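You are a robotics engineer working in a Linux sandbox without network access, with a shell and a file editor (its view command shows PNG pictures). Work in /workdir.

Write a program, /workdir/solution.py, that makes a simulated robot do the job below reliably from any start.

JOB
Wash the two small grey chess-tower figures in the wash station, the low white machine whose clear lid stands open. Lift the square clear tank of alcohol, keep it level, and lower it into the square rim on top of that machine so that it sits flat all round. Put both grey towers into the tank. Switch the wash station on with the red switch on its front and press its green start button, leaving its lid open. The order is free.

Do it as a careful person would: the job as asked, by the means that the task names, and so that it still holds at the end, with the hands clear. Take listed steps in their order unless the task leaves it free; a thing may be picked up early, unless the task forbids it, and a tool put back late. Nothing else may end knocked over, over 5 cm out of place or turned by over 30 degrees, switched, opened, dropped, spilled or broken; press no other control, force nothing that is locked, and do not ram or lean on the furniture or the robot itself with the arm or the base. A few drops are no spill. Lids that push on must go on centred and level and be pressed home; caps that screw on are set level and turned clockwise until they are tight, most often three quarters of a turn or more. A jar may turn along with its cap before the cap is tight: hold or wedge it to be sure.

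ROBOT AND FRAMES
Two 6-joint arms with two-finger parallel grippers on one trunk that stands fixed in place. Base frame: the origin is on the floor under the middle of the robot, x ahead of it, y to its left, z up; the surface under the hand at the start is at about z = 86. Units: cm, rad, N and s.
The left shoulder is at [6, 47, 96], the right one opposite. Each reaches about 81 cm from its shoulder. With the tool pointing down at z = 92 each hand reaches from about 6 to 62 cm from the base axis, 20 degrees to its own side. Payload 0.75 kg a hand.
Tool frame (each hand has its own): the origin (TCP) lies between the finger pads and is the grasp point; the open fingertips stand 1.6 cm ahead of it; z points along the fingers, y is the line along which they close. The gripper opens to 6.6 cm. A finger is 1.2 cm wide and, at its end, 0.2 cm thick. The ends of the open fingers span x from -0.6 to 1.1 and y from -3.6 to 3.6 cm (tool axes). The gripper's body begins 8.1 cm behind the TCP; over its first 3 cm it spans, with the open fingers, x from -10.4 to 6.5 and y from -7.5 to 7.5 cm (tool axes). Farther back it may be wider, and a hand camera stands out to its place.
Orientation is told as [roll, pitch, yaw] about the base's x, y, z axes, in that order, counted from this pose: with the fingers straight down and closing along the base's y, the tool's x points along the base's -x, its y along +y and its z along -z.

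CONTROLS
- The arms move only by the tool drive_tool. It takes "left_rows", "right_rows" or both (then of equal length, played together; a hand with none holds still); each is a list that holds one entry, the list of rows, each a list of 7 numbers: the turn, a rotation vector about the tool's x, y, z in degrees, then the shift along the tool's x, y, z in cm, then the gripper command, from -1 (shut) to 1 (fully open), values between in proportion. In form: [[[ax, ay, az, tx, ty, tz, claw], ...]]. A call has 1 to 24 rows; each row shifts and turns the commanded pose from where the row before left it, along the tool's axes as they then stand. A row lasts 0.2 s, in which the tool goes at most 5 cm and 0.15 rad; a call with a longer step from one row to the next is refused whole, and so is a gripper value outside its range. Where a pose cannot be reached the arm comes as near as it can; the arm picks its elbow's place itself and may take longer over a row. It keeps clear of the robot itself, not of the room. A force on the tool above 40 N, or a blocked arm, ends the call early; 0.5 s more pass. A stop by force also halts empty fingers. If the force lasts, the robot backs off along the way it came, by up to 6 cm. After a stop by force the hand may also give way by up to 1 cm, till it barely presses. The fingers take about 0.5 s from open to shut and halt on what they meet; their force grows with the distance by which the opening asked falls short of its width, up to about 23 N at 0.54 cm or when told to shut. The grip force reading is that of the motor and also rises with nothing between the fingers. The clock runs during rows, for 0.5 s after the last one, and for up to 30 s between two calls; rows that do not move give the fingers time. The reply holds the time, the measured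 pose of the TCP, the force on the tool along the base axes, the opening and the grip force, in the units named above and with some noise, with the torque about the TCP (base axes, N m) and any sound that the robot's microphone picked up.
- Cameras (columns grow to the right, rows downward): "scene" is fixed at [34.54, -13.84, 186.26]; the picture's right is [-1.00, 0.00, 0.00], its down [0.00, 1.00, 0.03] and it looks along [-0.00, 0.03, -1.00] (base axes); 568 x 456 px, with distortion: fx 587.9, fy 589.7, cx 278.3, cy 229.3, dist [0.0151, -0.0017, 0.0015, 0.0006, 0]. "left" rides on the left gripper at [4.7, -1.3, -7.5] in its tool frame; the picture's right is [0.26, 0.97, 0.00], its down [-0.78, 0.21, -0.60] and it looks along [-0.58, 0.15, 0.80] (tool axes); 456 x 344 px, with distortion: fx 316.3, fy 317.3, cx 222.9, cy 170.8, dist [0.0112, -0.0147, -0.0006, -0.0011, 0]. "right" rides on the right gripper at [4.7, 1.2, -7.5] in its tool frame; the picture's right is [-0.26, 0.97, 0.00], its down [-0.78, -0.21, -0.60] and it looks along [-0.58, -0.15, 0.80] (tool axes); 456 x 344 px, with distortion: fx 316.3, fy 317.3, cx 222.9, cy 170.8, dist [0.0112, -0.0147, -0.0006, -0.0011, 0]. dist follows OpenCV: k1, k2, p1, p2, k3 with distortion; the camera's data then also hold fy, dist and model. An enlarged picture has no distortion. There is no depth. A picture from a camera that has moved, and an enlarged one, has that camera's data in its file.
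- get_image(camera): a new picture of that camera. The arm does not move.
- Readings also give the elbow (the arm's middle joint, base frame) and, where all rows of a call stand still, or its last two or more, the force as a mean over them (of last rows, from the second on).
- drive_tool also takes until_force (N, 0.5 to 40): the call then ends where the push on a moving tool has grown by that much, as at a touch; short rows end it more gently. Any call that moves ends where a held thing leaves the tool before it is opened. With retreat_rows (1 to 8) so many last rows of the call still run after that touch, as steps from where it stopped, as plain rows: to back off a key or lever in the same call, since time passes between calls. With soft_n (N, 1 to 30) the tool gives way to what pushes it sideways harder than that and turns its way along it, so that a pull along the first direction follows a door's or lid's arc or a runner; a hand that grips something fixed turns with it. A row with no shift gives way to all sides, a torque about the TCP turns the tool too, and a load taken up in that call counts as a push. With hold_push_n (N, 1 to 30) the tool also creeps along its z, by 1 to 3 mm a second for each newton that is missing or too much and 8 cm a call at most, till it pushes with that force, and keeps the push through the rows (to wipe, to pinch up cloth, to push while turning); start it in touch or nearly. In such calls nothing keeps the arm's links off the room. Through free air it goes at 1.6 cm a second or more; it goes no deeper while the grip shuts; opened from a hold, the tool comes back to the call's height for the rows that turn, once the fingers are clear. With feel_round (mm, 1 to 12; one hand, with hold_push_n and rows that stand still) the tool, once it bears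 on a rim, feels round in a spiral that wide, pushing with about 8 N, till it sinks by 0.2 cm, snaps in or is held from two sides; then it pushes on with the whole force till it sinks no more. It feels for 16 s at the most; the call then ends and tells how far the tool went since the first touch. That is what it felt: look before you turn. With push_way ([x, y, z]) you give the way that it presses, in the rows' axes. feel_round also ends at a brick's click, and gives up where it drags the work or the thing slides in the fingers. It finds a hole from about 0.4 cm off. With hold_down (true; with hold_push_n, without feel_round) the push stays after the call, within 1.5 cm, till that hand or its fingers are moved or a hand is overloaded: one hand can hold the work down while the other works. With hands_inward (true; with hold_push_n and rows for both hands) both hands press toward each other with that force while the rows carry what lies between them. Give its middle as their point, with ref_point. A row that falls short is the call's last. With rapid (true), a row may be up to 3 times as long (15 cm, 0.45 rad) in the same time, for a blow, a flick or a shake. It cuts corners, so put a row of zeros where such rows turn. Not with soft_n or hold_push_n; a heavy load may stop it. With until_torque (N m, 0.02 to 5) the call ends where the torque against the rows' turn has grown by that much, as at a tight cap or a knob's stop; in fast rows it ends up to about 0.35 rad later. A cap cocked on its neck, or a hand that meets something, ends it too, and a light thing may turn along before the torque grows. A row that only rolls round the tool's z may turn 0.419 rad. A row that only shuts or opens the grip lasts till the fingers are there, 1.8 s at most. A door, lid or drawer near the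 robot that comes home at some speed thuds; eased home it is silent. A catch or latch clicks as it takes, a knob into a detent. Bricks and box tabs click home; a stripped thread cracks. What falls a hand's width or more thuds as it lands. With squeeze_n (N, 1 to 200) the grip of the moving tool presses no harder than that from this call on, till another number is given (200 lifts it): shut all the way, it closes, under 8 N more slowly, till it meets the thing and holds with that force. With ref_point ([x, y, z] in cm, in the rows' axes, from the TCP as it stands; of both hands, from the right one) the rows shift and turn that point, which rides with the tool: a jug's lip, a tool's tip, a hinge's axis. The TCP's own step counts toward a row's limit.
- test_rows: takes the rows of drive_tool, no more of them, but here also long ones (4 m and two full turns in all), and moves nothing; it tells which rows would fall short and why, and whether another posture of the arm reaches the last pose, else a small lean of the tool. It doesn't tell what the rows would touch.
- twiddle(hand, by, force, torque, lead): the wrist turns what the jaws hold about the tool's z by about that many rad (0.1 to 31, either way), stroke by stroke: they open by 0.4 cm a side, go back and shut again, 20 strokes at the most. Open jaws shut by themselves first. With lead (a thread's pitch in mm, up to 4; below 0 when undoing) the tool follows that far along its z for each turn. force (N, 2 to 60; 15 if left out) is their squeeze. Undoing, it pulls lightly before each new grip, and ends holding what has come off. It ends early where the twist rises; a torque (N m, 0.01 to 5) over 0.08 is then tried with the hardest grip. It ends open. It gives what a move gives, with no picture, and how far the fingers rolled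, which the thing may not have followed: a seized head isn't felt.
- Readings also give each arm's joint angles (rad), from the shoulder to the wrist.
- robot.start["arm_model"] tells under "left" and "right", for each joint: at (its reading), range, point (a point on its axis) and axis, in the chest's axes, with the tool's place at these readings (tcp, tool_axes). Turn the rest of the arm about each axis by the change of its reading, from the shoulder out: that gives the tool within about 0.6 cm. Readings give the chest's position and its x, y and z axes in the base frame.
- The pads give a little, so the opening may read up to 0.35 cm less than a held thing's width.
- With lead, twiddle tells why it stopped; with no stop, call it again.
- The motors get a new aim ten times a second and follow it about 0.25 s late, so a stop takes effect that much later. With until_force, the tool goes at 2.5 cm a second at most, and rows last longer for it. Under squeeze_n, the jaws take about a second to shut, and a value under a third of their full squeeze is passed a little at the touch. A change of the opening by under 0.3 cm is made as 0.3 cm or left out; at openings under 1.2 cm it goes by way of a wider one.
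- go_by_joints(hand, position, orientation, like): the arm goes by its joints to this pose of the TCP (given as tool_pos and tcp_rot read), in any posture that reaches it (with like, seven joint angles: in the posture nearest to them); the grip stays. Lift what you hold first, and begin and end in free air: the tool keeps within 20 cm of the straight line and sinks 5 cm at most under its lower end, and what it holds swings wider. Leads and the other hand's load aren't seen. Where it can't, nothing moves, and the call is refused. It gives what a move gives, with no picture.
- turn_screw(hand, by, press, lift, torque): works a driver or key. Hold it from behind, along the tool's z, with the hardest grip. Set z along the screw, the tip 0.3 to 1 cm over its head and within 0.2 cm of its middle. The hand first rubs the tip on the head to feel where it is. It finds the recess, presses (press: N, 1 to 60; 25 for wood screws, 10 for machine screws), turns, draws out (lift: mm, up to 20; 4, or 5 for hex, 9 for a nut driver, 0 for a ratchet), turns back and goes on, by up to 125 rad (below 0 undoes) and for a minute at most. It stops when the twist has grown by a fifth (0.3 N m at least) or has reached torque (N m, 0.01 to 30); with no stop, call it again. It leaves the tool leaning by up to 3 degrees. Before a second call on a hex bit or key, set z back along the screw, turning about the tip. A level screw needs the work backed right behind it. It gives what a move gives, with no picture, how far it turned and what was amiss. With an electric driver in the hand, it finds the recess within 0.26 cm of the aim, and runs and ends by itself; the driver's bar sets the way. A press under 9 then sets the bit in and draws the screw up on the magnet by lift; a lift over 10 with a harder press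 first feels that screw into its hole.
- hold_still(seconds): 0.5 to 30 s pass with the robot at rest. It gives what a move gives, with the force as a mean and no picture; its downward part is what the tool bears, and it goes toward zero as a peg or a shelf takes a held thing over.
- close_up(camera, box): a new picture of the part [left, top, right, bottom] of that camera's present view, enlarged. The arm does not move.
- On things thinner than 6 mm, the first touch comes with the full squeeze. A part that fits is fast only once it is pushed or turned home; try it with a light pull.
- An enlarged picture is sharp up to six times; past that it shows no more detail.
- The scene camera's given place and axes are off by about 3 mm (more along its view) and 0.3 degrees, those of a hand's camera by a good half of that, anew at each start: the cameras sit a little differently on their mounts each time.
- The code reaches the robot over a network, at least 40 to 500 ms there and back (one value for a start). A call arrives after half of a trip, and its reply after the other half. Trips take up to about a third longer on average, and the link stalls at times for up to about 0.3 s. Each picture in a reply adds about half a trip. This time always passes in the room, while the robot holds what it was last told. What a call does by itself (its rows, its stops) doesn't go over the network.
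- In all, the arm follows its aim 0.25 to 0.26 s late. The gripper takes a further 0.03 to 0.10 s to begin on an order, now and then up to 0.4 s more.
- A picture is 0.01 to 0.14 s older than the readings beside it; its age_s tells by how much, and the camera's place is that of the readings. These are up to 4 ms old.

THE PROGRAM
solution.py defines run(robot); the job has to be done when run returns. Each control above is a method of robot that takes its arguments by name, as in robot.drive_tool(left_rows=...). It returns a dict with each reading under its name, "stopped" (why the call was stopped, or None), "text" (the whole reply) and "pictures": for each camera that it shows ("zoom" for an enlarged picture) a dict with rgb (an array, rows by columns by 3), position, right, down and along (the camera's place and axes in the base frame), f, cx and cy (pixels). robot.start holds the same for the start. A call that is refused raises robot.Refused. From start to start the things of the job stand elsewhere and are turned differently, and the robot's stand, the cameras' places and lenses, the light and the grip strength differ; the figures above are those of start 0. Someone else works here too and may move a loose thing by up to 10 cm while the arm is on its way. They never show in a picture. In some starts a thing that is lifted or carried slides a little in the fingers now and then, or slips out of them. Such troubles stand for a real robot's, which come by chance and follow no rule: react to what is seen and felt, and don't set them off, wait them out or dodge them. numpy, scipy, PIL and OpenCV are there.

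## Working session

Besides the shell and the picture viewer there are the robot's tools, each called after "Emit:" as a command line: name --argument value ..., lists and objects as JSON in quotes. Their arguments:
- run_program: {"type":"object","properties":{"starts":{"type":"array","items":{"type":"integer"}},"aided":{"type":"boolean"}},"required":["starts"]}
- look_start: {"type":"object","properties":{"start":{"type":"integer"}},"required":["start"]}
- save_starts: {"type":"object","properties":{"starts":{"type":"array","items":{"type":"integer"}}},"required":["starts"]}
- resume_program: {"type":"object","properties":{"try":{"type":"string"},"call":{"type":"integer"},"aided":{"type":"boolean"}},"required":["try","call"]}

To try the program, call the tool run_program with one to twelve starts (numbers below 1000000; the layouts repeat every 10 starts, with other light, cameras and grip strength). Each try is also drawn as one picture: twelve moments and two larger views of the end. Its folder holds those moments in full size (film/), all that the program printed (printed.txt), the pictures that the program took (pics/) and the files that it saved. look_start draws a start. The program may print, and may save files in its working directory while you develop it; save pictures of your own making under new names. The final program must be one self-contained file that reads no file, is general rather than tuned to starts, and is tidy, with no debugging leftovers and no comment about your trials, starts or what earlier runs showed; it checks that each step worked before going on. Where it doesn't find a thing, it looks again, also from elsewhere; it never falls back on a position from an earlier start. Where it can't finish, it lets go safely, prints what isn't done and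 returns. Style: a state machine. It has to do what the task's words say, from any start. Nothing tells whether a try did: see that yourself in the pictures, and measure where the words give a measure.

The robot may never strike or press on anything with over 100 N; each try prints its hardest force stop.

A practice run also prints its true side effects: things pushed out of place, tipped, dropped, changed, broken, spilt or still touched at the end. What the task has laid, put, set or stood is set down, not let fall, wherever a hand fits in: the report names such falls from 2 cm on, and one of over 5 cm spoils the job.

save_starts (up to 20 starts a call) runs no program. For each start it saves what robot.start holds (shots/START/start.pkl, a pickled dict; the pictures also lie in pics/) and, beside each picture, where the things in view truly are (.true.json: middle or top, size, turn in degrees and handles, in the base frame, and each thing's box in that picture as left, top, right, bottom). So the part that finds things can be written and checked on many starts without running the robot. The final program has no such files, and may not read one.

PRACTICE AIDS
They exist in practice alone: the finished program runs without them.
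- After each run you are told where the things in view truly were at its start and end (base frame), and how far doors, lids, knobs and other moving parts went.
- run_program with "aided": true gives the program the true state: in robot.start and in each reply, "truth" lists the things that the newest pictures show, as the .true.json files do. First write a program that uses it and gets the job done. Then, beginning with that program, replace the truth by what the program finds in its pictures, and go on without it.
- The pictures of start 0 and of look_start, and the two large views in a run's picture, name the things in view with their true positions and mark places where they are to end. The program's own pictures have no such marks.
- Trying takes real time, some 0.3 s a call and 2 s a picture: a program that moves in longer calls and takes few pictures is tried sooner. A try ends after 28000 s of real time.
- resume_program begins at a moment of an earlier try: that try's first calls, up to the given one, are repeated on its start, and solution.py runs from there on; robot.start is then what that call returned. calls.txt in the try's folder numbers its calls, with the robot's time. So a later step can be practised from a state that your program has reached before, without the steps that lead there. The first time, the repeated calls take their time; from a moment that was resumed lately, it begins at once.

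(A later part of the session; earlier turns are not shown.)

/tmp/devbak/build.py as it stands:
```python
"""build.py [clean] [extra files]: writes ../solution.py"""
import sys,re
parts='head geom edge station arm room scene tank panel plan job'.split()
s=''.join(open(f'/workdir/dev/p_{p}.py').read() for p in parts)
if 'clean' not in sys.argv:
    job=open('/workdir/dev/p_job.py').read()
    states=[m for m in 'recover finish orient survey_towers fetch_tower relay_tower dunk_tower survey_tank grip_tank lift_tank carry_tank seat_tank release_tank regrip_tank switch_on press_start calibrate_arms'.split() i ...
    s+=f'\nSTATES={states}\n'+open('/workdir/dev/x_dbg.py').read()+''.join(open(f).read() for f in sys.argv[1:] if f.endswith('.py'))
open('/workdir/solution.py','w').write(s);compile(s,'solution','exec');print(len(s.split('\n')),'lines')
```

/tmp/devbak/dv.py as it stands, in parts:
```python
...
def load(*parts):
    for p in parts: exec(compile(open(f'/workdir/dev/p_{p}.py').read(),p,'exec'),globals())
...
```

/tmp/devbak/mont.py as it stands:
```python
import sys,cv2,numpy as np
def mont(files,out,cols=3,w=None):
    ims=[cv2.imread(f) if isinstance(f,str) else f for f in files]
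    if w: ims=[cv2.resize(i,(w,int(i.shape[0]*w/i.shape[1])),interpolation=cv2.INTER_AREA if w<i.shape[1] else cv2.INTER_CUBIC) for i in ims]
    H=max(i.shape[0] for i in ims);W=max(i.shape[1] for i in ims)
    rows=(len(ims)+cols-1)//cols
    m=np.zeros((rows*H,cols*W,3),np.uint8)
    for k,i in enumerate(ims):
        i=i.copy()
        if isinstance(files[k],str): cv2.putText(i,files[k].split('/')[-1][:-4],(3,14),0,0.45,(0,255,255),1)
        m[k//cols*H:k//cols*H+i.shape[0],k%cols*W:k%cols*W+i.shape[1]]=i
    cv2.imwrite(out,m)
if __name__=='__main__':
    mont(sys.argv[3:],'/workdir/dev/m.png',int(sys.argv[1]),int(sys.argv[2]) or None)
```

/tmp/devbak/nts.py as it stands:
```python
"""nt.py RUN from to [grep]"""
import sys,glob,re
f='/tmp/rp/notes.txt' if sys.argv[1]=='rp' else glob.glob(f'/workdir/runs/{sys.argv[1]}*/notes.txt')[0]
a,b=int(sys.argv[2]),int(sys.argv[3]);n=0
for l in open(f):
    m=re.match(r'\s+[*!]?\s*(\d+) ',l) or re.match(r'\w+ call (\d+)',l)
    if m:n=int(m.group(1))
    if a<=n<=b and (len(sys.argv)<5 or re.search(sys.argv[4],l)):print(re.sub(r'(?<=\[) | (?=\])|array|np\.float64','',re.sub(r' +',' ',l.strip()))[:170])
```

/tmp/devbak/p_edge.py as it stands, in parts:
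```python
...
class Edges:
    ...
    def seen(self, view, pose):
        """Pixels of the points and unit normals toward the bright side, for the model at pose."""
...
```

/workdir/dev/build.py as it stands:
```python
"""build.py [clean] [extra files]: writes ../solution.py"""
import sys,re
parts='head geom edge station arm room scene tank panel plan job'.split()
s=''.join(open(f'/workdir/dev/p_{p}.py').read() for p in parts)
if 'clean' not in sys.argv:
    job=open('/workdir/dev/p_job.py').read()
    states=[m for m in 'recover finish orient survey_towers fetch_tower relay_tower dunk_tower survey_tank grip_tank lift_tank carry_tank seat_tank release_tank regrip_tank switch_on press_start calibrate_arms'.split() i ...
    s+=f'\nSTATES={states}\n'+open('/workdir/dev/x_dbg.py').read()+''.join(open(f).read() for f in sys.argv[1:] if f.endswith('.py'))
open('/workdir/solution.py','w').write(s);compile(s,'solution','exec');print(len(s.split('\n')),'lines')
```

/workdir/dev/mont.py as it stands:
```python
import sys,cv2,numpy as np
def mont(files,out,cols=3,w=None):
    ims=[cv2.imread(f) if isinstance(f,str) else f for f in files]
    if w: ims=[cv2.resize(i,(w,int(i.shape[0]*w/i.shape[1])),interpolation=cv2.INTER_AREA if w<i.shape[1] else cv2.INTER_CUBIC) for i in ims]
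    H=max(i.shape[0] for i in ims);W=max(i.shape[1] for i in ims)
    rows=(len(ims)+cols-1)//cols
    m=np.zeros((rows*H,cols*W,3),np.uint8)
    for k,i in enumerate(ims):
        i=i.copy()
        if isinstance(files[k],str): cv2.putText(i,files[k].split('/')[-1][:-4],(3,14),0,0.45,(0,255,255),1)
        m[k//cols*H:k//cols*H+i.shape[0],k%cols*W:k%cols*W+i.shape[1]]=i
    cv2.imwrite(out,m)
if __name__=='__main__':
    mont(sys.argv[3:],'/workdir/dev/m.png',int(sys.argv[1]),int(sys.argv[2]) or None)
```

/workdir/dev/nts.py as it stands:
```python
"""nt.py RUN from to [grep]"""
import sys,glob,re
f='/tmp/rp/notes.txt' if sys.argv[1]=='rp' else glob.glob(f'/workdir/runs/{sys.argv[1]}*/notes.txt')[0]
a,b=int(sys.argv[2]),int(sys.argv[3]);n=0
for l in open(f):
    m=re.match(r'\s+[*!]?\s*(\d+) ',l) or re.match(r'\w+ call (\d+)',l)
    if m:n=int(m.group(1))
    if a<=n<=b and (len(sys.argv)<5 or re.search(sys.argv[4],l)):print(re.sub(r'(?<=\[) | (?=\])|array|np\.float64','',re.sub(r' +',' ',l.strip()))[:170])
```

```bash
cd /workdir/dev; python build.py
```

```text
1939 lines
```

Emit:
run_program --starts '[35,39,31,38]' --aided true

```text
start 35: the program ran to its end; ended at 357 s after 178 calls; force stops 0; side effects: none; picture: runs/031_start35/film.png
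truly, at the start (base frame, cm): wash tank middle [42.0, -29.0, 91.0], turned -180.0 degrees; wash station tank seat top [46.0, -8.0, 92.0], turned -90.0 degrees; sticky tower figure middle [32.1, 10.8, 88.6], turned 142.0 degrees; washed tower figure middle [50.3, 10.4, 88.6], turned -18.0 degrees; wash station power switch middle [34.4, 0.4, 89.1], slid to 0.0 (shut 0.0, open 1.4); wash station start button middle [34.8, -15.9, 89.1], slid to -0.0 (shut 0.0, open 0.3); uv chamber start button middle [34.1, 21.6, 89.1], slid to -0.0 (shut 0.0, open 0.3); uv chamber lid middle [44.8, 30.0, 101.7], turned to -0.0 degrees (shut 0.0, open 92.0); resin printer power switch middle [34.1, -42.1, 89.1], slid to 0.0 (shut 0.0, open 1.4); resin printer lid middle [45.9, -50.5, 108.3], turned to -0.0 degrees (shut 0.0, open 92.0); wash station middle [46.0, -8.0, 89.6], turned -90.0 degrees; uv chamber middle [45.0, 30.0, 96.0], turned -90.0 degrees; uv chamber power switch middle [33.6, 38.9, 89.1], slid to 0.0 (shut 0.0, open 1.4); wash station lid middle [63.8, -8.0, 102.9], turned to 92.0 degrees (shut 0.0, open 92.0); resin printer middle [46.0, -55.0, 101.0], turned -90.0 degrees
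truly, at the end (base frame, cm): wash tank middle [45.9, -8.1, 97.0], turned -91.0 degrees; sticky tower figure middle [46.2, -5.9, 97.2], turned -19.0 degrees; washed tower figure middle [46.1, -10.0, 97.2], turned -157.0 degrees; wash station power switch middle [34.4, -1.0, 89.1], slid to 1.4 (shut 0.0, open 1.4); wash station start button middle [34.8, -15.9, 89.1], slid to -0.0 (shut 0.0, open 0.3); resin printer power switch middle [34.1, -42.1, 89.1], slid to 0.0 (shut 0.0, open 1.4); uv chamber lid middle [44.8, 30.0, 101.7], turned to -0.0 degrees (shut 0.0, open 92.0); resin printer lid middle [45.9, -50.5, 108.3], turned to -0.0 degrees (shut 0.0, open 92.0); uv chamber start button middle [34.1, 21.6, 89.1], slid to -0.0 (shut 0.0, open 0.3); uv chamber middle [45.0, 30.0, 96.0], turned -90.0 degrees; resin printer middle [46.0, -55.0, 101.0], turned -90.0 degrees; wash station middle [46.0, -8.0, 89.6], turned -90.0 degrees
truly, parts that move: wash station power switch slides from 0 (shut) to 14 (open) mm: 0 at the start, 0 to 14 on the way, 14 at the end; wash station start button slides from 0 (shut) to 3 (open) mm: -0 at the start, -0 to 3 on the way, -0 at the end; uv chamber start button slides from 0 (shut) to 3 (open) mm: -0 at the start, -0 to -0 on the way, -0 at the end; uv chamber lid turns from 0 (shut) to 92 (open) degrees: -0 at the start, -0 to -0 on the way, -0 at the end; resin printer power switch slides from 0 (shut) to 14 (open) mm: 0 at the start, 0 to 0 on the way, 0 at the end; resin printer lid turns from 0 (shut) to 92 (open) degrees: -0 at the start, -0 to -0 on the way, -0 at the end; uv chamber power switch slides from 0 (shut) to 14 (open) mm: 0 at the start, 0 to 0 on the way, 0 at the end; wash station lid turns from 0 (shut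) to 92 (open) degrees: 92 at the start, 92 to 92 on the way, 92 at the end
fetch_tower: the tower is not where it was
The job is done.
t 356.6 calls 178 pics 60 cpu 93

start 39: the program ran to its end; ended at 320 s after 185 calls; force stops 0; side effects: none; picture: runs/031_start39/film.png
truly, at the start (base frame, cm): wash tank middle [47.0, -34.0, 91.0], turned 180.0 degrees; wash station tank seat top [51.0, -13.0, 92.0], turned -90.0 degrees; sticky tower figure middle [44.7, 10.4, 88.6], turned 75.0 degrees; washed tower figure middle [51.5, 2.5, 88.6], turned -69.0 degrees; wash station power switch middle [39.4, -4.6, 89.1], slid to 0.0 (shut 0.0, open 1.4); wash station start button middle [39.8, -20.9, 89.1], slid to -0.0 (shut 0.0, open 0.3); uv chamber power switch middle [38.7, 33.9, 89.1], slid to 0.0 (shut 0.0, open 1.4); uv chamber lid middle [49.9, 25.0, 101.7], turned to -0.0 degrees (shut 0.0, open 92.0); resin printer power switch middle [39.1, -47.1, 89.1], slid to 0.0 (shut 0.0, open 1.4); resin printer lid middle [50.9, -55.5, 108.3], turned to -0.0 degrees (shut 0.0, open 92.0); wash station middle [51.0, -13.0, 89.6], turned -90.0 degrees; model car body middle [36.0, 70.0, 88.0], turned -90.0 degrees; uv chamber middle [50.0, 25.0, 96.0], turned -90.0 degrees; model car body middle [47.0, 70.0, 88.0], turned -90.0 degrees; uv chamber start button middle [39.1, 16.6, 89.1], slid to -0.0 (shut 0.0, open 0.3); wash station lid middle [68.8, -13.0, 102.9], turned to 92.0 degrees (shut 0.0, open 92.0)
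truly, at the end (base frame, cm): wash tank middle [50.8, -13.2, 97.0], turned -90.0 degrees; sticky tower figure middle [51.1, -15.2, 97.2], turned 20.0 degrees; washed tower figure middle [51.2, -10.5, 97.2], turned -110.0 degrees; wash station power switch middle [39.4, -6.0, 89.1], slid to 1.4 (shut 0.0, open 1.4); wash station start button middle [39.8, -20.9, 89.1], slid to -0.0 (shut 0.0, open 0.3); uv chamber power switch middle [38.7, 33.9, 89.1], slid to 0.0 (shut 0.0, open 1.4); resin printer power switch middle [39.1, -47.1, 89.1], slid to 0.0 (shut 0.0, open 1.4); uv chamber lid middle [49.9, 25.0, 101.7], turned to -0.0 degrees (shut 0.0, open 92.0); uv chamber start button middle [39.1, 16.6, 89.1], slid to -0.0 (shut 0.0, open 0.3); resin printer lid middle [50.9, -55.5, 108.3], turned to -0.0 degrees (shut 0.0, open 92.0); uv chamber middle [50.0, 25.0, 96.0], turned -90.0 degrees; model car body middle [36.0, 70.0, 88.0], turned -90.0 degrees; resin printer middle [51.0, -60.0, 101.0], turned -90.0 degrees
truly, parts that move: wash station power switch slides from 0 (shut) to 14 (open) mm: 0 at the start, 0 to 14 on the way, 14 at the end; wash station start button slides from 0 (shut) to 3 (open) mm: -0 at the start, -0 to 2.6 on the way, -0 at the end; uv chamber power switch slides from 0 (shut) to 14 (open) mm: 0 at the start, 0 to 0 on the way, 0 at the end; uv chamber lid turns from 0 (shut) to 92 (open) degrees: -0 at the start, -0 to -0 on the way, -0 at the end; resin printer power switch slides from 0 (shut) to 14 (open) mm: 0 at the start, 0 to 0 on the way, 0 at the end; resin printer lid turns from 0 (shut) to 92 (open) degrees: -0 at the start, -0 to -0 on the way, -0 at the end; uv chamber start button slides from 0 (shut) to 3 (open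) mm: -0 at the start, -0 to -0 on the way, -0 at the end; wash station lid turns from 0 (shut) to 92 (open) degrees: 92 at the start, 92 to 92 on the way, 92 at the end
The job is done.
t 320.0 calls 185 pics 59 cpu 71

start 31: the program ran to its end; ended at 293 s after 167 calls; force stops 0; side effects: spilled 8 ml or g; something was spilt; picture: runs/031_start31/film.png
truly, at the start (base frame, cm): wash tank middle [47.0, -29.0, 91.0], turned -180.0 degrees; wash station tank seat top [51.0, -8.0, 92.0], turned -90.0 degrees; sticky tower figure middle [34.6, 5.7, 88.6], turned 50.0 degrees; washed tower figure middle [48.7, 15.4, 88.6], turned 1.0 degrees; wash station power switch middle [39.4, 0.4, 89.1], slid to 0.0 (shut 0.0, open 1.4); wash station start button middle [39.8, -15.9, 89.1], slid to -0.0 (shut 0.0, open 0.3); uv chamber power switch middle [38.6, 38.9, 89.1], slid to 0.0 (shut 0.0, open 1.4); uv chamber lid middle [49.8, 30.0, 101.7], turned to -0.0 degrees (shut 0.0, open 92.0); resin printer lid middle [50.9, -50.5, 108.3], turned to -0.0 degrees (shut 0.0, open 92.0); uv chamber middle [50.0, 30.0, 96.0], turned -90.0 degrees; wash station middle [51.0, -8.0, 89.6], turned -90.0 degrees; uv chamber start button middle [39.1, 21.6, 89.1], slid to -0.0 (shut 0.0, open 0.3); model car body middle [36.0, 75.0, 88.0], turned -90.0 degrees; model car body middle [47.0, 75.0, 88.0], turned -90.0 degrees
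truly, at the end (base frame, cm): wash tank middle [50.8, -8.2, 97.0], turned -90.0 degrees; sticky tower figure middle [50.9, -5.7, 97.2], turned 94.0 degrees; washed tower figure middle [52.1, -11.7, 97.2], turned -91.0 degrees; wash station power switch middle [39.4, -1.0, 89.1], slid to 1.4 (shut 0.0, open 1.4); wash station start button middle [39.8, -15.9, 89.1], slid to -0.0 (shut 0.0, open 0.3); resin printer power switch middle [39.1, -42.1, 89.1], slid to 0.0 (shut 0.0, open 1.4); uv chamber lid middle [49.8, 30.0, 101.7], turned to -0.0 degrees (shut 0.0, open 92.0); uv chamber start button middle [39.1, 21.6, 89.1], slid to -0.0 (shut 0.0, open 0.3); resin printer lid middle [50.9, -50.5, 108.3], turned to -0.0 degrees (shut 0.0, open 92.0); uv chamber middle [50.0, 30.0, 96.0], turned -90.0 degrees; resin printer middle [51.0, -55.0, 101.0], turned -90.0 degrees
truly, parts that move: wash station power switch slides from 0 (shut) to 14 (open) mm: 0 at the start, 0 to 14 on the way, 14 at the end; wash station start button slides from 0 (shut) to 3 (open) mm: -0 at the start, -0 to 3 on the way, -0 at the end; uv chamber power switch slides from 0 (shut) to 14 (open) mm: 0 at the start, 0 to 0 on the way, 0 at the end; uv chamber lid turns from 0 (shut) to 92 (open) degrees: -0 at the start, -0 to -0 on the way, -0 at the end; resin printer lid turns from 0 (shut) to 92 (open) degrees: -0 at the start, -0 to -0 on the way, -0 at the end; uv chamber start button slides from 0 (shut) to 3 (open) mm: -0 at the start, -0 to -0 on the way, -0 at the end; resin printer power switch slides from 0 (shut) to 14 (open) mm: 0 at the start, 0 to 0 on the way, 0 at the end; wash station lid turns from 0 (shut) to 92 (open) degrees: 92 at the start, 92 to 92 on the way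, 92 at the end
fetch_tower: the tower is not where it was
! 96 lift_tank stopped in row 11 (right hand): the held thing left the tool; the commanded pose is now the measured one ['stopped in row 11 (right hand): the held thing l
lift_tank: the tank slid in the fingers
The job is done.
t 292.5 calls 167 pics 51 cpu 52

start 38: the program ran to its end; ended at 401 s after 205 calls; force stops 0; side effects: none; picture: runs/031_start38/film.png
truly, at the start (base frame, cm): wash tank middle [42.0, -29.0, 91.0], turned -180.0 degrees; wash station tank seat top [46.0, -8.0, 92.0], turned -90.0 degrees; sticky tower figure middle [28.2, 15.0, 88.6], turned 74.0 degrees; washed tower figure middle [56.3, 11.5, 88.6], turned 119.0 degrees; wash station power switch middle [34.4, 0.4, 89.1], slid to 0.0 (shut 0.0, open 1.4); wash station start button middle [34.8, -15.9, 89.1], slid to -0.0 (shut 0.0, open 0.3); uv chamber lid middle [44.8, 30.0, 101.7], turned to -0.0 degrees (shut 0.0, open 92.0); uv chamber power switch middle [33.6, 38.9, 89.1], slid to 0.0 (shut 0.0, open 1.4); wash station middle [46.0, -8.0, 89.6], turned -90.0 degrees; uv chamber middle [45.0, 30.0, 96.0], turned -90.0 degrees; resin printer power switch middle [34.1, -42.1, 89.1], slid to 0.0 (shut 0.0, open 1.4); wash station lid middle [63.8, -8.0, 102.9], turned to 92.0 degrees (shut 0.0, open 92.0); resin printer lid middle [45.9, -50.5, 108.3], turned to -0.0 degrees (shut 0.0, open 92.0); model car body middle [31.0, 75.0, 88.0], turned -90.0 degrees; model car body middle [42.0, 75.0, 88.0], turned -90.0 degrees
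truly, at the end (base frame, cm): wash tank middle [45.9, -8.2, 97.0], turned -90.0 degrees; sticky tower figure middle [45.9, -6.0, 97.2], turned 79.0 degrees; washed tower figure middle [45.6, -11.3, 97.2], turned 115.0 degrees; wash station power switch middle [34.4, -1.0, 89.1], slid to 1.4 (shut 0.0, open 1.4); wash station start button middle [34.8, -15.9, 89.1], slid to -0.0 (shut 0.0, open 0.3); uv chamber power switch middle [33.6, 38.9, 89.1], slid to 0.0 (shut 0.0, open 1.4); resin printer power switch middle [34.1, -42.1, 89.1], slid to 0.0 (shut 0.0, open 1.4); uv chamber lid middle [44.8, 30.0, 101.7], turned to -0.0 degrees (shut 0.0, open 92.0); resin printer lid middle [45.9, -50.5, 108.3], turned to -0.0 degrees (shut 0.0, open 92.0); uv chamber middle [45.0, 30.0, 96.0], turned -90.0 degrees; resin printer middle [46.0, -55.0, 101.0], turned -90.0 degrees; wash station middle [46.0, -8.0, 89.6], turned -90.0 degrees
truly, parts that move: wash station power switch slides from 0 (shut) to 14 (open) mm: 0 at the start, 0 to 14 on the way, 14 at the end; wash station start button slides from 0 (shut) to 3 (open) mm: -0 at the start, -0 to 2.9 on the way, -0 at the end; uv chamber lid turns from 0 (shut) to 92 (open) degrees: -0 at the start, -0 to -0 on the way, -0 at the end; uv chamber power switch slides from 0 (shut) to 14 (open) mm: 0 at the start, 0 to 0 on the way, 0 at the end; resin printer power switch slides from 0 (shut) to 14 (open) mm: 0 at the start, 0 to 0 on the way, 0 at the end; wash station lid turns from 0 (shut) to 92 (open) degrees: 92 at the start, 92 to 92 on the way, 92 at the end; resin printer lid turns from 0 (shut) to 92 (open) degrees: -0 at the start, -0 to -0 on the way, -0 at the end; uv chamber start button slides from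 0 (shut) to 3 (open) mm: -0 at the start, -0 to -0 on the way, -0 at the end
fetch_tower: the tower is not where it was
seat_tank: the tank is not seen over the rim
The job is done.
t 401.0 calls 205 pics 70 cpu 102
```

```bash
cd /workdir/dev; cat h6.py; python nts.py 031_start31 84 112 | cut -c1-230; python h6.py 031_start31 88 106 | cut -c1-220
```

```text
"""h6.py RUN from to: per call tool, tank and towers"""
from dv import *
L=logof(sys.argv[1]);a,b=map(int,sys.argv[2:4])
for e in L:
    if a<=e['n']<=b and e['call'] in('drive_tool','hold_still'):
        l=e['last'];T={t['name']:t for t in e['r'].get('truth',[])};rows=e['kw'].get('right_rows') or e['kw'].get('left_rows') or [[]]
        print(e['n'],e['tag'][:8],'t',l['t'],'rows',len(rows[0]),l['right_tool_pos'],'F',l['right_contact_force'],'gap',l['right_finger_gap'],*[f"{k[:6]} {T[k]['centre']} {T[k].get('tilt')}" for k in(sys.argv[4:] or ['wash tank']) if k in T])
84 fit_tank 1.00/144 at [46.41 -28.67 85.99] moved [0.96 -1.08 -0.] [-0. -0. 0.3]
in tank [([2.25, -0.5]), ([-2.75, -0.5])]
85 l travel at [30.7 11.74 106.05] lag [-0.1 0. -0.6] F [-8.1, 11.6, -5.8] gap 6.59 slack 13 clear 6.5
grip_tank call 85 t 162.8
grip [0. 6.35 6.5] [0.5 0. -0.87] seat yaw 89.91581244509308
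86 r travel at [42.28 -22.55 98.95] lag [-0.1 -0.2 -0.5] F [-9.5, -9.0, -2.1] gap 6.55 slack 19 clear 2.2
87 r reach True at [42.52 -22.38 99.3] miss [-0.14 0.04 0.12] lag [0. -0.3 -0.6] F [1.5, 0.8, -5.4] gap 6.55 slack 19 clear 2.6
changed 0.75
92 r reach True at [46.39 -22.37 92.43] miss [-0.01 0.05 0.06] lag [0. -0.1 -0.3] F [8.2, 7.6, -0.9] gap 2.75 slack 19 clear 1.0
93 r set_fingers at [46.4 -22.26 92.41] lag [0. -0. -0.4] F [9.9, 9.7, -0.1] gap 0.27 slack 19 clear -0.1
changed 3.75
lift_tank call 94 t 173.0
95 r reach False at [46.01 -22.33 95.08] miss [0.39 0.07 1.33] lag [-0.4 -0.1 -1.8] F [-12.3, -12.8, -13.2] gap 0.4 slack 17 clear 2.5
! 96 lift_tank 179.0 stopped in row 11 (right hand): the held thing left the tool; the commanded pose is now the measured one ['stopped in row 11 (right hand): the held t
97 r reach True at [46.66 -22.09 99.88] miss [-0.25 -0.16 -0.73] lag [0. 0. 0.] F [1.2, -0.1, 0.7] gap 0.0 slack 15 clear 3.9
>>> lift_tank: the tank slid in the fingers
recover call 97 t 180.0
98 r set_fingers at [46.66 -22.09 99.88] lag [0. 0. 0.] F [-0.2, -0.6, 0.5] gap 2.79 slack 15 clear 3.8
99 r push True at [42.6 -21.15 106.21] lag [0. -0. -0.5] F [0.4, 0.0, -8.1] gap 2.79 slack 13 clear 12.0
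100 l travel at [19.62 35.99 112.32] lag [-0.4 -0. 0.4] F [6.1, -6.7, 7.5] gap 6.59 slack 21 clear 17.8
101 r travel at [19.95 -36.14 112.12] lag [-0. -0.1 0.1] F [5.0, 6.0, 7.2] gap 6.59 slack 22 clear 14.4
survey_tank call 101 t 189.4
* 102 wash tank ([46.6, -27.7, 91.0], 0, -178.0, None)
* 102 sticky tower figure ([49.2, -27.7, 91.2], 0, 0, None)
* 102 washed tower figure ([43.4, -29.2, 91.2], 0, 0, None)
102 fit_station 0.99/226 at [50.48 -7.6 92.] moved [0. 0. -0.] [0. 0. -0.]
103 fit_tank 0.97/144 at [46.05 -27.29 85.99] moved [-1.4 0.31 -0.01] [-0. -0. -27.5]
in tank [([3. , -0.5]), ([-2.75, -1.75])]
104 l travel at [30.62 11.88 106.43] lag [-0.2 0.2 -0.2] F [-8.0, 11.7, -5.7] gap 6.59 slack 14 clear 6.6
grip_tank call 104 t 193.3
grip [0. 6.35 6.5] [0.39 0. -0.92] seat yaw 89.91501075515482
105 r travel at [42.57 -21.13 99.62] lag [-0.1 -0.1 -0.2] F [-10.3, -9.4, -3.8] gap 6.59 slack 16 clear 3.2
105 r reach True at [42.57 -21.13 99.62] miss [0.09 0.06 0.24] lag [-0.1 -0.1 -0.2] F [-10.3, -9.4, -3.8] gap 6.59 slack 16 clear 3.2
changed 1.25
108 r reach True at [45.84 -20.87 92.5] miss [-0.05 -0.07 -0.] lag [-0.1 0.1 0.1] F [1.8, 2.6, 6.8] gap 2.79 slack 17 clear 0.5
109 r set_fingers at [45.9 -20.9 92.42] lag [-0. 0.1 -0.] F [0.3, 2.4, 9.4] gap 0.27 slack 17 clear -0.1
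changed 3.0
lift_tank call 110 t 201.2
111 r reach False at [45.48 -20.97 95.13] miss [0.42 0.06 1.29] lag [-0.5 0. -1.4] F [-13.9, -12.4, -14.3] gap 0.4 slack 14 clear 2.5
112 r reach True at [45.9 -20.79 98.03] miss [0. -0.12 1.12] lag [-0.5 0.1 -2.5] F [1.7, 0.5, -20.6] gap 0.4 slack 13 clear 2.5
89 grip_tan t 169.3 rows 8 [46.5, -22.22, 92.85] F [-9.9, -6.0, 1.6] gap 2.75 wash t [47.0, -29.0, 91.0] 0
90 grip_tan t 170.0 rows 1 [46.78, -22.3, 92.8] F [-2.6, -0.3, 3.9] gap 2.75 wash t [47.0, -29.0, 91.0] 0
91 grip_tan t 170.8 rows 1 [46.55, -22.57, 92.54] F [-5.0, -3.5, 1.7] gap 2.75 wash t [47.0, -29.0, 91.0] 0
92 grip_tan t 171.6 rows 1 [46.64, -22.48, 92.57] F [8.2, 7.6, -0.9] gap 2.75 wash t [47.0, -29.0, 91.0] 0
93 grip_tan t 173.0 rows 3 [46.65, -22.37, 92.55] F [9.9, 9.7, -0.1] gap 0.27 wash t [47.0, -29.0, 91.0] 0
95 lift_tan t 175.8 rows 10 [46.23, -22.43, 95.16] F [-12.3, -12.8, -13.2] gap 0.4 wash t [46.4, -29.2, 93.7] 1
96 lift_tan t 179.0 rows 11 [46.87, -22.21, 99.97] F [0.1, 0.5, -0.1] gap 0.0 wash t [46.6, -27.7, 91.0] 0
97 lift_tan t 180.0 rows 0 [46.87, -22.21, 99.97] F [1.2, -0.1, 0.7] gap 0.0 wash t [46.6, -27.7, 91.0] 0
98 recover t 181.4 rows 3 [46.87, -22.21, 99.97] F [-0.2, -0.6, 0.5] gap 2.79 wash t [46.6, -27.7, 91.0] 0
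99 recover t 183.6 rows 8 [42.79, -21.26, 106.28] F [0.4, 0.0, -8.1] gap 2.79 wash t [46.6, -27.7, 91.0] 0
100 recover t 186.5 rows 11 [42.77, -21.2, 106.43] F [1.9, 0.8, -6.3] gap 2.79 wash t [46.6, -27.7, 91.0] 0
101 recover t 189.4 rows 11 [20.16, -36.2, 112.22] F [5.0, 6.0, 7.2] gap 6.59 wash t [46.6, -27.7, 91.0] 0
104 survey_t t 193.3 rows 11 [20.05, -36.27, 112.16] F [3.5, 5.3, 4.7] gap 6.59 wash t [46.6, -27.7, 91.0] 0
105 grip_tan t 196.6 rows 11 [42.82, -21.24, 99.76] F [-10.3, -9.4, -3.8] gap 6.59 wash t [46.6, -27.7, 91.0] 0
```

```bash
cd /workdir/dev; cat rp.py; cat x_fault.py | head -50; ls ../runs/031_start31; head -5 ../runs/031_start31/calls.txt; sed -n '84,98p' ../runs/031_start31/calls.txt | cut -c1-120; grep -n "seat_tank call" ../runs/031_start38/notes.txt
```

```text
"""rp.py RUN: replays a logged run offline through the present solution.py"""
import sys,pickle,glob,os
class R:
    replay=1
    class Refused(Exception):pass
    def __init__(s,d):s.start=d['start'];s.L=d['LOG'];s.i=0
    def __getattr__(s,name):
        def call(**kw):
            if name=='drive_tool':
                l=s.L[s.i]
                if l['call']!='drive_tool':return dict(l['last'],stopped=None,text='')
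            else:
                while s.L[s.i]['call']=='drive_tool':s.i+=1
                l=s.L[s.i];assert l['call']==name and l['kw']['camera']==kw['camera'],(s.i,l['call'],l['kw'],name,kw)
            s.i+=1;return l['r']
        return call
d=pickle.load(open(glob.glob(f'/workdir/runs/{sys.argv[1]}*/log.pkl')[0],'rb'))
os.makedirs('/tmp/rp',exist_ok=True);os.chdir('/tmp/rp');g={};exec(compile(open('/workdir/solution.py').read(),'/workdir/solution.py','exec'),g);g['run'](R(d))
FAULTS = []
def main(robot):
    FAULTS.extend(FAULT_TABLE.get(round(float(robot.start['pictures']['scene']['position'][0]), 2), []))
    print('faults', FAULTS); Job(robot).run()
def fault(prefix):
    for f in FAULTS:
        if f.startswith(prefix): return f
_bs = Job.beyond_seat
def beyond_seat(s, h):
    p = _bs(s, h)
    return p.shifted((0.3, 1.3, 0)) if fault('off') else p
Job.beyond_seat = beyond_seat
_seated = Job.seated
def seated(s, w):
    r = _seated(s, w); f = fault('off'); note('    seated', r)
    if f: FAULTS.remove(f); return r or f == 'offrelease'
    return r
Job.seated = seated
_get = Spy.__getattr__
def getattr_(s, name):
    call = _get(s, name)
    def g(**kw):
        for tag, key in (('dunk_tower', 'drop'), ('relay_tower', 'relaydrop'), ('lift_tank', 'slide'), ('fetch_tower', 'liftdrop')):
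            f = fault(key)
            if f and s.tag == tag and name == 'drive_tool' and (key != 'slide' or LOG[-1]['tag'] == tag) and (key != 'liftdrop' or list(kw.values())[0][0][0][6] == -1 and len(list(kw.values())[0][0]) > 4):
                FAULTS.remove(f); rows = list(kw.values())[0][0]; k = int(len(rows) * float(f[len(key):]))
                for r in rows[k:k + (1 if key == 'slide' else 2)]: r[6] = -0.72 if key == 'slide' else 0.2
                print('injected', f, k, len(rows))
        return call(**kw)
    return g
Spy.__getattr__ = getattr_

_pw = Job.pinch_wall
def pinch_wall(s, tank):
    f = fault('shallow')
    if not f: return _pw(s, tank)
    FAULTS.remove(f); print('injected', f); d = float(f[7:]); _pw(s, tank.shifted(d * Z))
Job.pinch_wall = pinch_wall

_wt = Job.watch_tank
WATCHED = [0]
def watch_tank(s, g, sp):
    WATCHED[0] += 1
    if 'blind%d' % WATCHED[0] in FAULTS: print('injected blind', WATCHED[0]); raise Trouble('blind')
    return _wt(s, g, sp)
Job.watch_tank = watch_tank
_ht = Job.holds_tank
def holds_tank(s):
    f = fault('alarm')
    if f and s.carried().p[2] > 93: FAULTS.remove(f); return False
calls.txt
film
film.png
fits.pkl
log.pkl
notes.txt
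pics
printed.txt
solution.py
1 1.8 s drive_tool
2 3.9 s drive_tool
3 3.9 s get_image
4 8.0 s drive_tool
5 8.0 s get_image
84 159.6 s close_up
85 162.8 s drive_tool
86 166.1 s drive_tool
87 166.8 s drive_tool
88 166.9 s get_image
89 169.3 s drive_tool
90 170.0 s drive_tool
91 170.8 s drive_tool
92 171.6 s drive_tool
93 173.0 s drive_tool
94 173.0 s get_image
95 175.8 s drive_tool
96 179.0 s drive_tool
97 180.0 s hold_still
98 181.4 s drive_tool
180:seat_tank call 120 t 240.4
267:seat_tank call 156 t 326.1
```

```bash
cd /workdir/dev; python nts.py 031_start38 128 172 | cut -c1-200 | grep -v "tower figure"
```

```text
128 r reach True at [41.95 -22.53 96.24] miss [0.03 -0.02 -0.34] lag [-0.3 0.2 -0.9] F [1.0, 1.4, -2.3] gap 0.39 slack 18 clear 3.7
129 r push True at [42.02 -22.62 95.39] lag [-0.3 0.1 -1.1] F [7.1, 9.2, -8.5] gap 0.39 slack 18 clear 2.6
130 r push True at [41.97 -22.59 94.76] lag [-0.3 0.1 -1.] F [1.8, 2.5, -2.8] gap 0.39 slack 19 clear 1.9
131 r push True at [42.01 -22.62 94.2] lag [-0.3 0.1 -0.9] F [0.0, 1.5, -2.8] gap 0.39 slack 19 clear 1.2
132 r push True at [41.99 -22.75 93.47] lag [-0.3 -0.1 -0.9] F [1.2, 2.5, -2.7] gap 0.39 slack 19 clear 0.2
133 r push True at [42.08 -22.66 92.98] lag [-0.2 0. -0.7] F [1.5, 4.0, -1.2] gap 0.36 slack 20 clear -0.5
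134 r push True at [42.11 -22.6 92.46] lag [-0.2 0.1 -0.5] F [2.5, 2.7, 3.9] gap 0.3 slack 20 clear -1.2
135 r push True at [42.2 -22.6 92.45] lag [-0.1 0.1 0.2] F [1.8, 4.9, 14.8] gap 0.27 slack 20 clear -1.3
136 r push True at [42.21 -22.62 92.45] lag [-0.1 0.1 0.2] F [7.2, 10.1, 4.3] gap 0.27 slack 20 clear -1.5
137 r set_fingers at [42.29 -22.74 92.42] lag [-0. -0.1 0.1] F [5.2, 5.8, -1.1] gap 2.79 slack 20 clear -1.5
138 r push True at [39.02 -22.95 99.19] lag [-0.1 -0.2 -0.4] F [-0.5, 0.4, -9.1] gap 2.79 slack 19 clear 6.0
139 l travel at [20.04 35.89 112.23] lag [0. -0.1 0.2] F [6.5, -7.8, 8.9] gap 6.6 slack 22 clear 12.4
140 r travel at [20.11 -36.28 112.32] lag [0.1 -0.3 0.3] F [5.7, 6.8, 7.1] gap 6.57 slack 22 clear 10.2
survey_tank call 140 t 295.9
* 141 wash tank ([42.1, -29.1, 91.0], 0, 179.0, None)
141 fit_station 1.00/192 at [45.74 -8.01 92.] moved [0. -0. -0.] [0. 0. -0.]
142 fit_tank 0.78/120 at [42.06 -29.05 86.] moved [-0.24 -2.04 -0.] [0. -0. -0.3]
in tank [([2. , -0.75]), ([-3.25, -0.5])]
143 l travel at [26.14 11.41 106.17] lag [-0.1 0.2 -0.6] F [-6.4, 13.0, -7.0] gap 6.6 slack 16 clear 6.2
grip_tank call 143 t 299.3
grip [0. 6.35 6.5] [0.39 0. -0.92] seat yaw 90.19091944550796
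144 r travel at [38.74 -22.86 99.7] lag [-0.2 -0.2 -0.2] F [-8.6, -9.3, -2.9] gap 6.57 slack 19 clear 3.2
145 r reach True at [39.01 -22.71 99.82] miss [-0.07 0.02 0.04] lag [-0.1 -0.2 -0.2] F [-10.1, -10.9, -3.8] gap 6.57 slack 19 clear 3.4
changed 0.0
148 r reach True at [42.13 -22.72 92.49] miss [-0.07 0.01 0.01] lag [-0. -0. 0.] F [0.7, 2.4, 7.3] gap 2.79 slack 20 clear 1.2
149 r set_fingers at [42.07 -22.69 92.38] lag [-0.1 -0. -0.1] F [-5.0, -2.8, 3.5] gap 0.27 slack 20 clear -0.1
* 150 wash tank ([42.1, -29.2, 91.0], 0, 179.0, None)
changed 0.0
lift_tank call 150 t 307.6
151 r reach True at [41.61 -22.76 95.23] miss [0.46 0.07 1.15] lag [-0.5 -0.1 -1.2] F [-12.7, -13.8, -14.6] gap 0.39 slack 18 clear 2.6
152 r reach True at [42.26 -22.5 98.18] miss [-0.18 -0.18 0.93] lag [-0.3 0.1 -2.1] F [2.1, 0.8, -21.7] gap 0.39 slack 16 clear 3.9
153 r reach True at [42.15 -22.66 101.82] miss [-0.08 -0.03 0.03] lag [-0.3 0.2 -2.2] F [2.5, 0.5, -20.6] gap 0.39 slack 15 clear 4.0
154 r reach True at [42.19 -22.65 104.6] miss [-0.12 -0.04 -0.02] lag [-0.1 0.2 -2.2] F [1.2, 1.4, -21.4] gap 0.39 slack 13 clear 4.8
carry_tank call 154 t 317.5
seat_tank call 156 t 326.1
* 157 wash tank ([45.0, -9.2, 101.6], 4, -91.0, None)
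157 refit_station 0.96/92 at [45.72 -7.95 92.07] moved [-0.02 0.06 0.08] [-0. 0. 0.]
157 fit_tank_over_rim 0.48/127 at [45.06 -8.66 95.24] moved [-0.17 0.41 -1.38] [2.9 0.4 -2.]
157 fit_tank_over_rim 0.49/127 at [45.07 -8.66 95.22] moved [-0.17 0.42 1.1] [2.9 0.3 -2.]
157 fit_tank_over_rim 0.12/91 at [44.24 -10.88 92.45] moved [1.21 0.4 -1.67] [3.5 -5.6 -3.9]
157 fit_tank_over_rim 0.53/124 at [45. -8.76 95.78] moved [1.97 0.32 1.65] [2.4 0.1 -0.7]
157 fit_tank_over_rim 0.47/128 at [45.15 -8.67 95.13] moved [2.11 -1.79 1.01] [2.3 -0.3 -3.3]
157 fit_tank_over_rim 0.50/127 at [45.15 -8.65 95.16] moved [-0.09 2.63 1.04] [2.5 0.1 -4.]
157 fit_tank_over_rim 0.50/127 at [45.15 -8.64 95.17] moved [-0.09 0.44 1.05] [2.6 0.1 -4.]
157 fit_tank_over_rim 0.50/128 at [45.14 -8.64 95.17] moved [-0.1 -1.76 1.05] [2.6 0.2 -4.]
157 fit_tank_over_rim 0.49/128 at [45.15 -8.64 95.16] moved [-2.29 2.63 1.04] [2.6 0.2 -4.]
157 fit_tank_over_rim 0.51/127 at [45.15 -8.65 95.16] moved [-2.29 0.43 1.04] [2.5 0.2 -4.1]
157 fit_tank_over_rim 0.69/118 at [46.03 -9.5 96.35] moved [-1.4 -2.63 2.23] [2.4 -0.9 1.2]
tank over seat [0.29 -1.5 4.35] [4.2 -3.8 1.1] middle [-0.03 -1.87 9.32]
* 158 wash tank ([45.1, -9.1, 101.7], 4, -91.0, None)
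159 r reach True at [38.94 -6.88 101.06] miss [0.12 0.06 0.14] lag [-0.4 -0.5 -2.1] F [-15.4, -15.7, -15.8] gap 0.39 slack 11 clear 0.7
* 160 wash tank ([45.4, -6.9, 99.8], 3, -92.0, None)
160 refit_station 1.00/74 at [45.8 -7.98 91.99] moved [0.06 0.03 -0.01] [0.2 -0.1 0.1]
160 fit_tank_over_rim 0.75/76 at [45.32 -6.73 93.89] moved [-1.02 0.55 -0.69] [-0.9 0.7 -0.1]
tank over seat [-0.41 1.28 1.89] [2. -2.4 0.6] middle [-0.63 1.1 6.88]
* 161 wash tank ([45.4, -6.9, 99.9], 3, -92.0, None)
162 r reach True at [40.06 -7.43 101.68] miss [-0.07 -0.09 0.12] lag [-0.4 -0.4 -2.2] F [-4.7, -2.9, -16.1] gap 0.39 slack 11 clear 0.6
163 r reach True at [40.15 -7.42 100.32] miss [-0.16 -0.09 -0.42] lag [-0.2 -0.3 -1.8] F [2.6, 3.7, -5.6] gap 0.39 slack 12 clear -0.5
164 r push True at [39.26 -8.29 99.08] lag [-0.1 -0.2 -3.] F [19.7, 19.7, -8.0] gap 0.39 slack 13 clear -0.6
165 r push True at [39.56 -8.35 98.6] lag [0.2 -0.2 -0.8] F [-11.9, -9.1, -8.3] gap 0.27 slack 10 clear -2.2
* 166 wash tank ([45.8, -8.2, 97.1], 0, -90.0, None)
166 refit_station 0.94/68 at [45.75 -7.97 92.06] moved [0.01 0.03 0.06] [-0. 0. 0.1]
166 fit_tank_over_rim 0.97/64 at [45.49 -8.13 92.09] moved [-0.25 -0.12 0.09] [0.6 1.1 -0.2]
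tank over seat [-0.25 -0.12 0.09] [0.6 1.1 -0.2] middle [-0.15 -0.17 5.09]
release_tank call 167 t 346.6
168 r set_fingers at [39.33 -8.34 98.68] lag [-0.1 -0.2 -0.7] F [-11.8, -9.0, -4.5] gap 2.79 slack 10 clear -2.4
169 r push True at [39.5 -11.13 105.87] lag [0. -0. -0.9] F [-1.4, 1.0, -9.0] gap 2.79 slack 8 clear 8.9
170 r travel at [20.06 -36.18 112.27] lag [0.1 -0.2 0.3] F [5.4, 6.5, 7.6] gap 6.57 slack 22 clear 10.2
* 171 wash tank ([45.9, -8.2, 97.0], 0, -90.0, None)
171 refit_station 0.94/69 at [45.75 -7.97 92.06] moved [0.02 0.04 0.06] [-0.1 0. 0.]
171 fit_tank_over_rim 0.98/85 at [45.57 -8.11 92.02] moved [-0.17 -0.1 0.02] [0.5 0. 0.1]
tank over seat [-0.17 -0.1 0.02] [0.5 0. 0.1] middle [-0.17 -0.14 5.02]
```

```bash
cd /workdir/dev; sed -n '180,232p' ../runs/031_start38/notes.txt | cut -c1-150 | awk 'NR<16 || !/fit_tank_over/'; python - <<'EOF'
from dv import *
F=pickle.load(open('/workdir/runs/031_start38/fits.pkl','rb'))
ims=[];seen={}
for n,t,j in F:
    if 'over_rim' in t and n in(121,123,125,157,160,166):
        s=float(t.split()[-1].split('/')[0])
        if s>seen.get(n,(0,))[0]: seen[n]=(s,cv2.imdecode(j,1))
mont([v[1] for v in seen.values()],'m.png',3,456)
EOF
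```

```text
seat_tank call 120 t 240.4
     * 121 wash tank ([45.0, -9.1, 101.6], 4, -91.0, None)
     * 121 sticky tower figure ([45.2, -7.0, 101.9], 4, 0, None)
     * 121 washed tower figure ([44.9, -12.2, 101.7], 4, 0, None)
    121 refit_station 0.94/88 at [45.73 -7.97 92.06] moved [-0.01  0.04  0.06] [-0.  0.  0.]
    121 fit_tank_over_rim 0.46/127 at [45.01 -8.53 95.19] moved [-0.23  0.43 -1.42] [ 3.7  1.  -2. ]
    121 fit_tank_over_rim 0.49/127 at [45.01 -8.52 95.19] moved [-0.23  0.44  1.07] [ 3.7  1.  -2. ]
    121 fit_tank_over_rim 0.18/85 at [ 42.59 -10.19  94.63] moved [-0.45  0.97  0.51] [-2.5  0.5  1.4]
    121 fit_tank_over_rim 0.46/128 at [45.03 -8.73 95.21] moved [1.99 0.23 1.1 ] [ 1.8 -0.3  0. ]
    121 fit_tank_over_rim 0.48/127 at [44.98 -8.48 95.2 ] moved [ 1.94 -1.72  1.08] [ 4.   1.3 -2.2]
    121 fit_tank_over_rim 0.49/127 at [44.99 -8.49 95.19] moved [-0.25  2.67  1.07] [ 4.   1.3 -2.2]
    121 fit_tank_over_rim 0.49/127 at [44.99 -8.49 95.19] moved [-0.25  0.47  1.08] [ 4.   1.3 -2.2]
    121 fit_tank_over_rim 0.47/127 at [45.22 -8.86 95.13] moved [-0.02 -2.11  1.02] [-0.1 -1.4 -2.4]
    121 fit_tank_over_rim 0.49/127 at [45.   -8.5  95.18] moved [-2.45  2.66  1.07] [ 4.   1.4 -2.2]
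    121 fit_tank_over_rim 0.48/127 at [44.99 -8.49 95.18] moved [-2.45  0.47  1.07] [ 4.   1.4 -2.2]
    122 l travel  at [ 24.48  11.33 107.66]  lag [ 0.2 -0.2 -0.9] F [1.0, 0.0, -9.6] gap 6.6 slack 15 clear 8.1
     * 123 wash tank ([45.1, -9.1, 101.7], 4, -91.0, None)
     * 123 sticky tower figure ([45.3, -7.0, 102.0], 4, 0, None)
     * 123 washed tower figure ([45.0, -12.2, 101.7], 4, 0, None)
    123 refit_station 1.00/92 at [45.72 -7.97 92.03] moved [-0.01  0.04  0.03] [ 0.1 -0.   0. ]
    124 l travel  at [ 26.37  11.22 106.61]  lag [ 0.1  0.  -0.2] F [0.8, -2.1, 7.8] gap 6.6 slack 16 clear 6.4
     * 125 wash tank ([45.2, -9.1, 101.6], 4, -91.0, None)
     * 125 washed tower figure ([45.1, -12.2, 101.7], 4, 0, None)
    125 refit_station 0.97/90 at [45.73 -7.93 92.03] moved [-0.    0.08  0.03] [-0.   0.1  0.1]
>>> seat_tank: the tank is not seen over the rim
recover call 125 t 255.9
    125 r reach True at [ 38.54  -9.15 102.67] miss [0. 0. 0.] lag [-0.3 -0.3 -1.9] F [-6.4, -5.1, -10.6] gap 0.39 slack 12 clear 2.9
    128 r reach True at [ 41.95 -22.53  96.24] miss [ 0.03 -0.02 -0.34] lag [-0.3  0.2 -0.9] F [1.0, 1.4, -2.3] gap 0.39 slack 18 clear 3.7
    129 r push True at [ 42.02 -22.62  95.39]  lag [-0.3  0.1 -1.1] F [7.1, 9.2, -8.5] gap 0.39 slack 18 clear 2.6
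    130 r push True at [ 41.97 -22.59  94.76]  lag [-0.3  0.1 -1. ] F [1.8, 2.5, -2.8] gap 0.39 slack 19 clear 1.9
```

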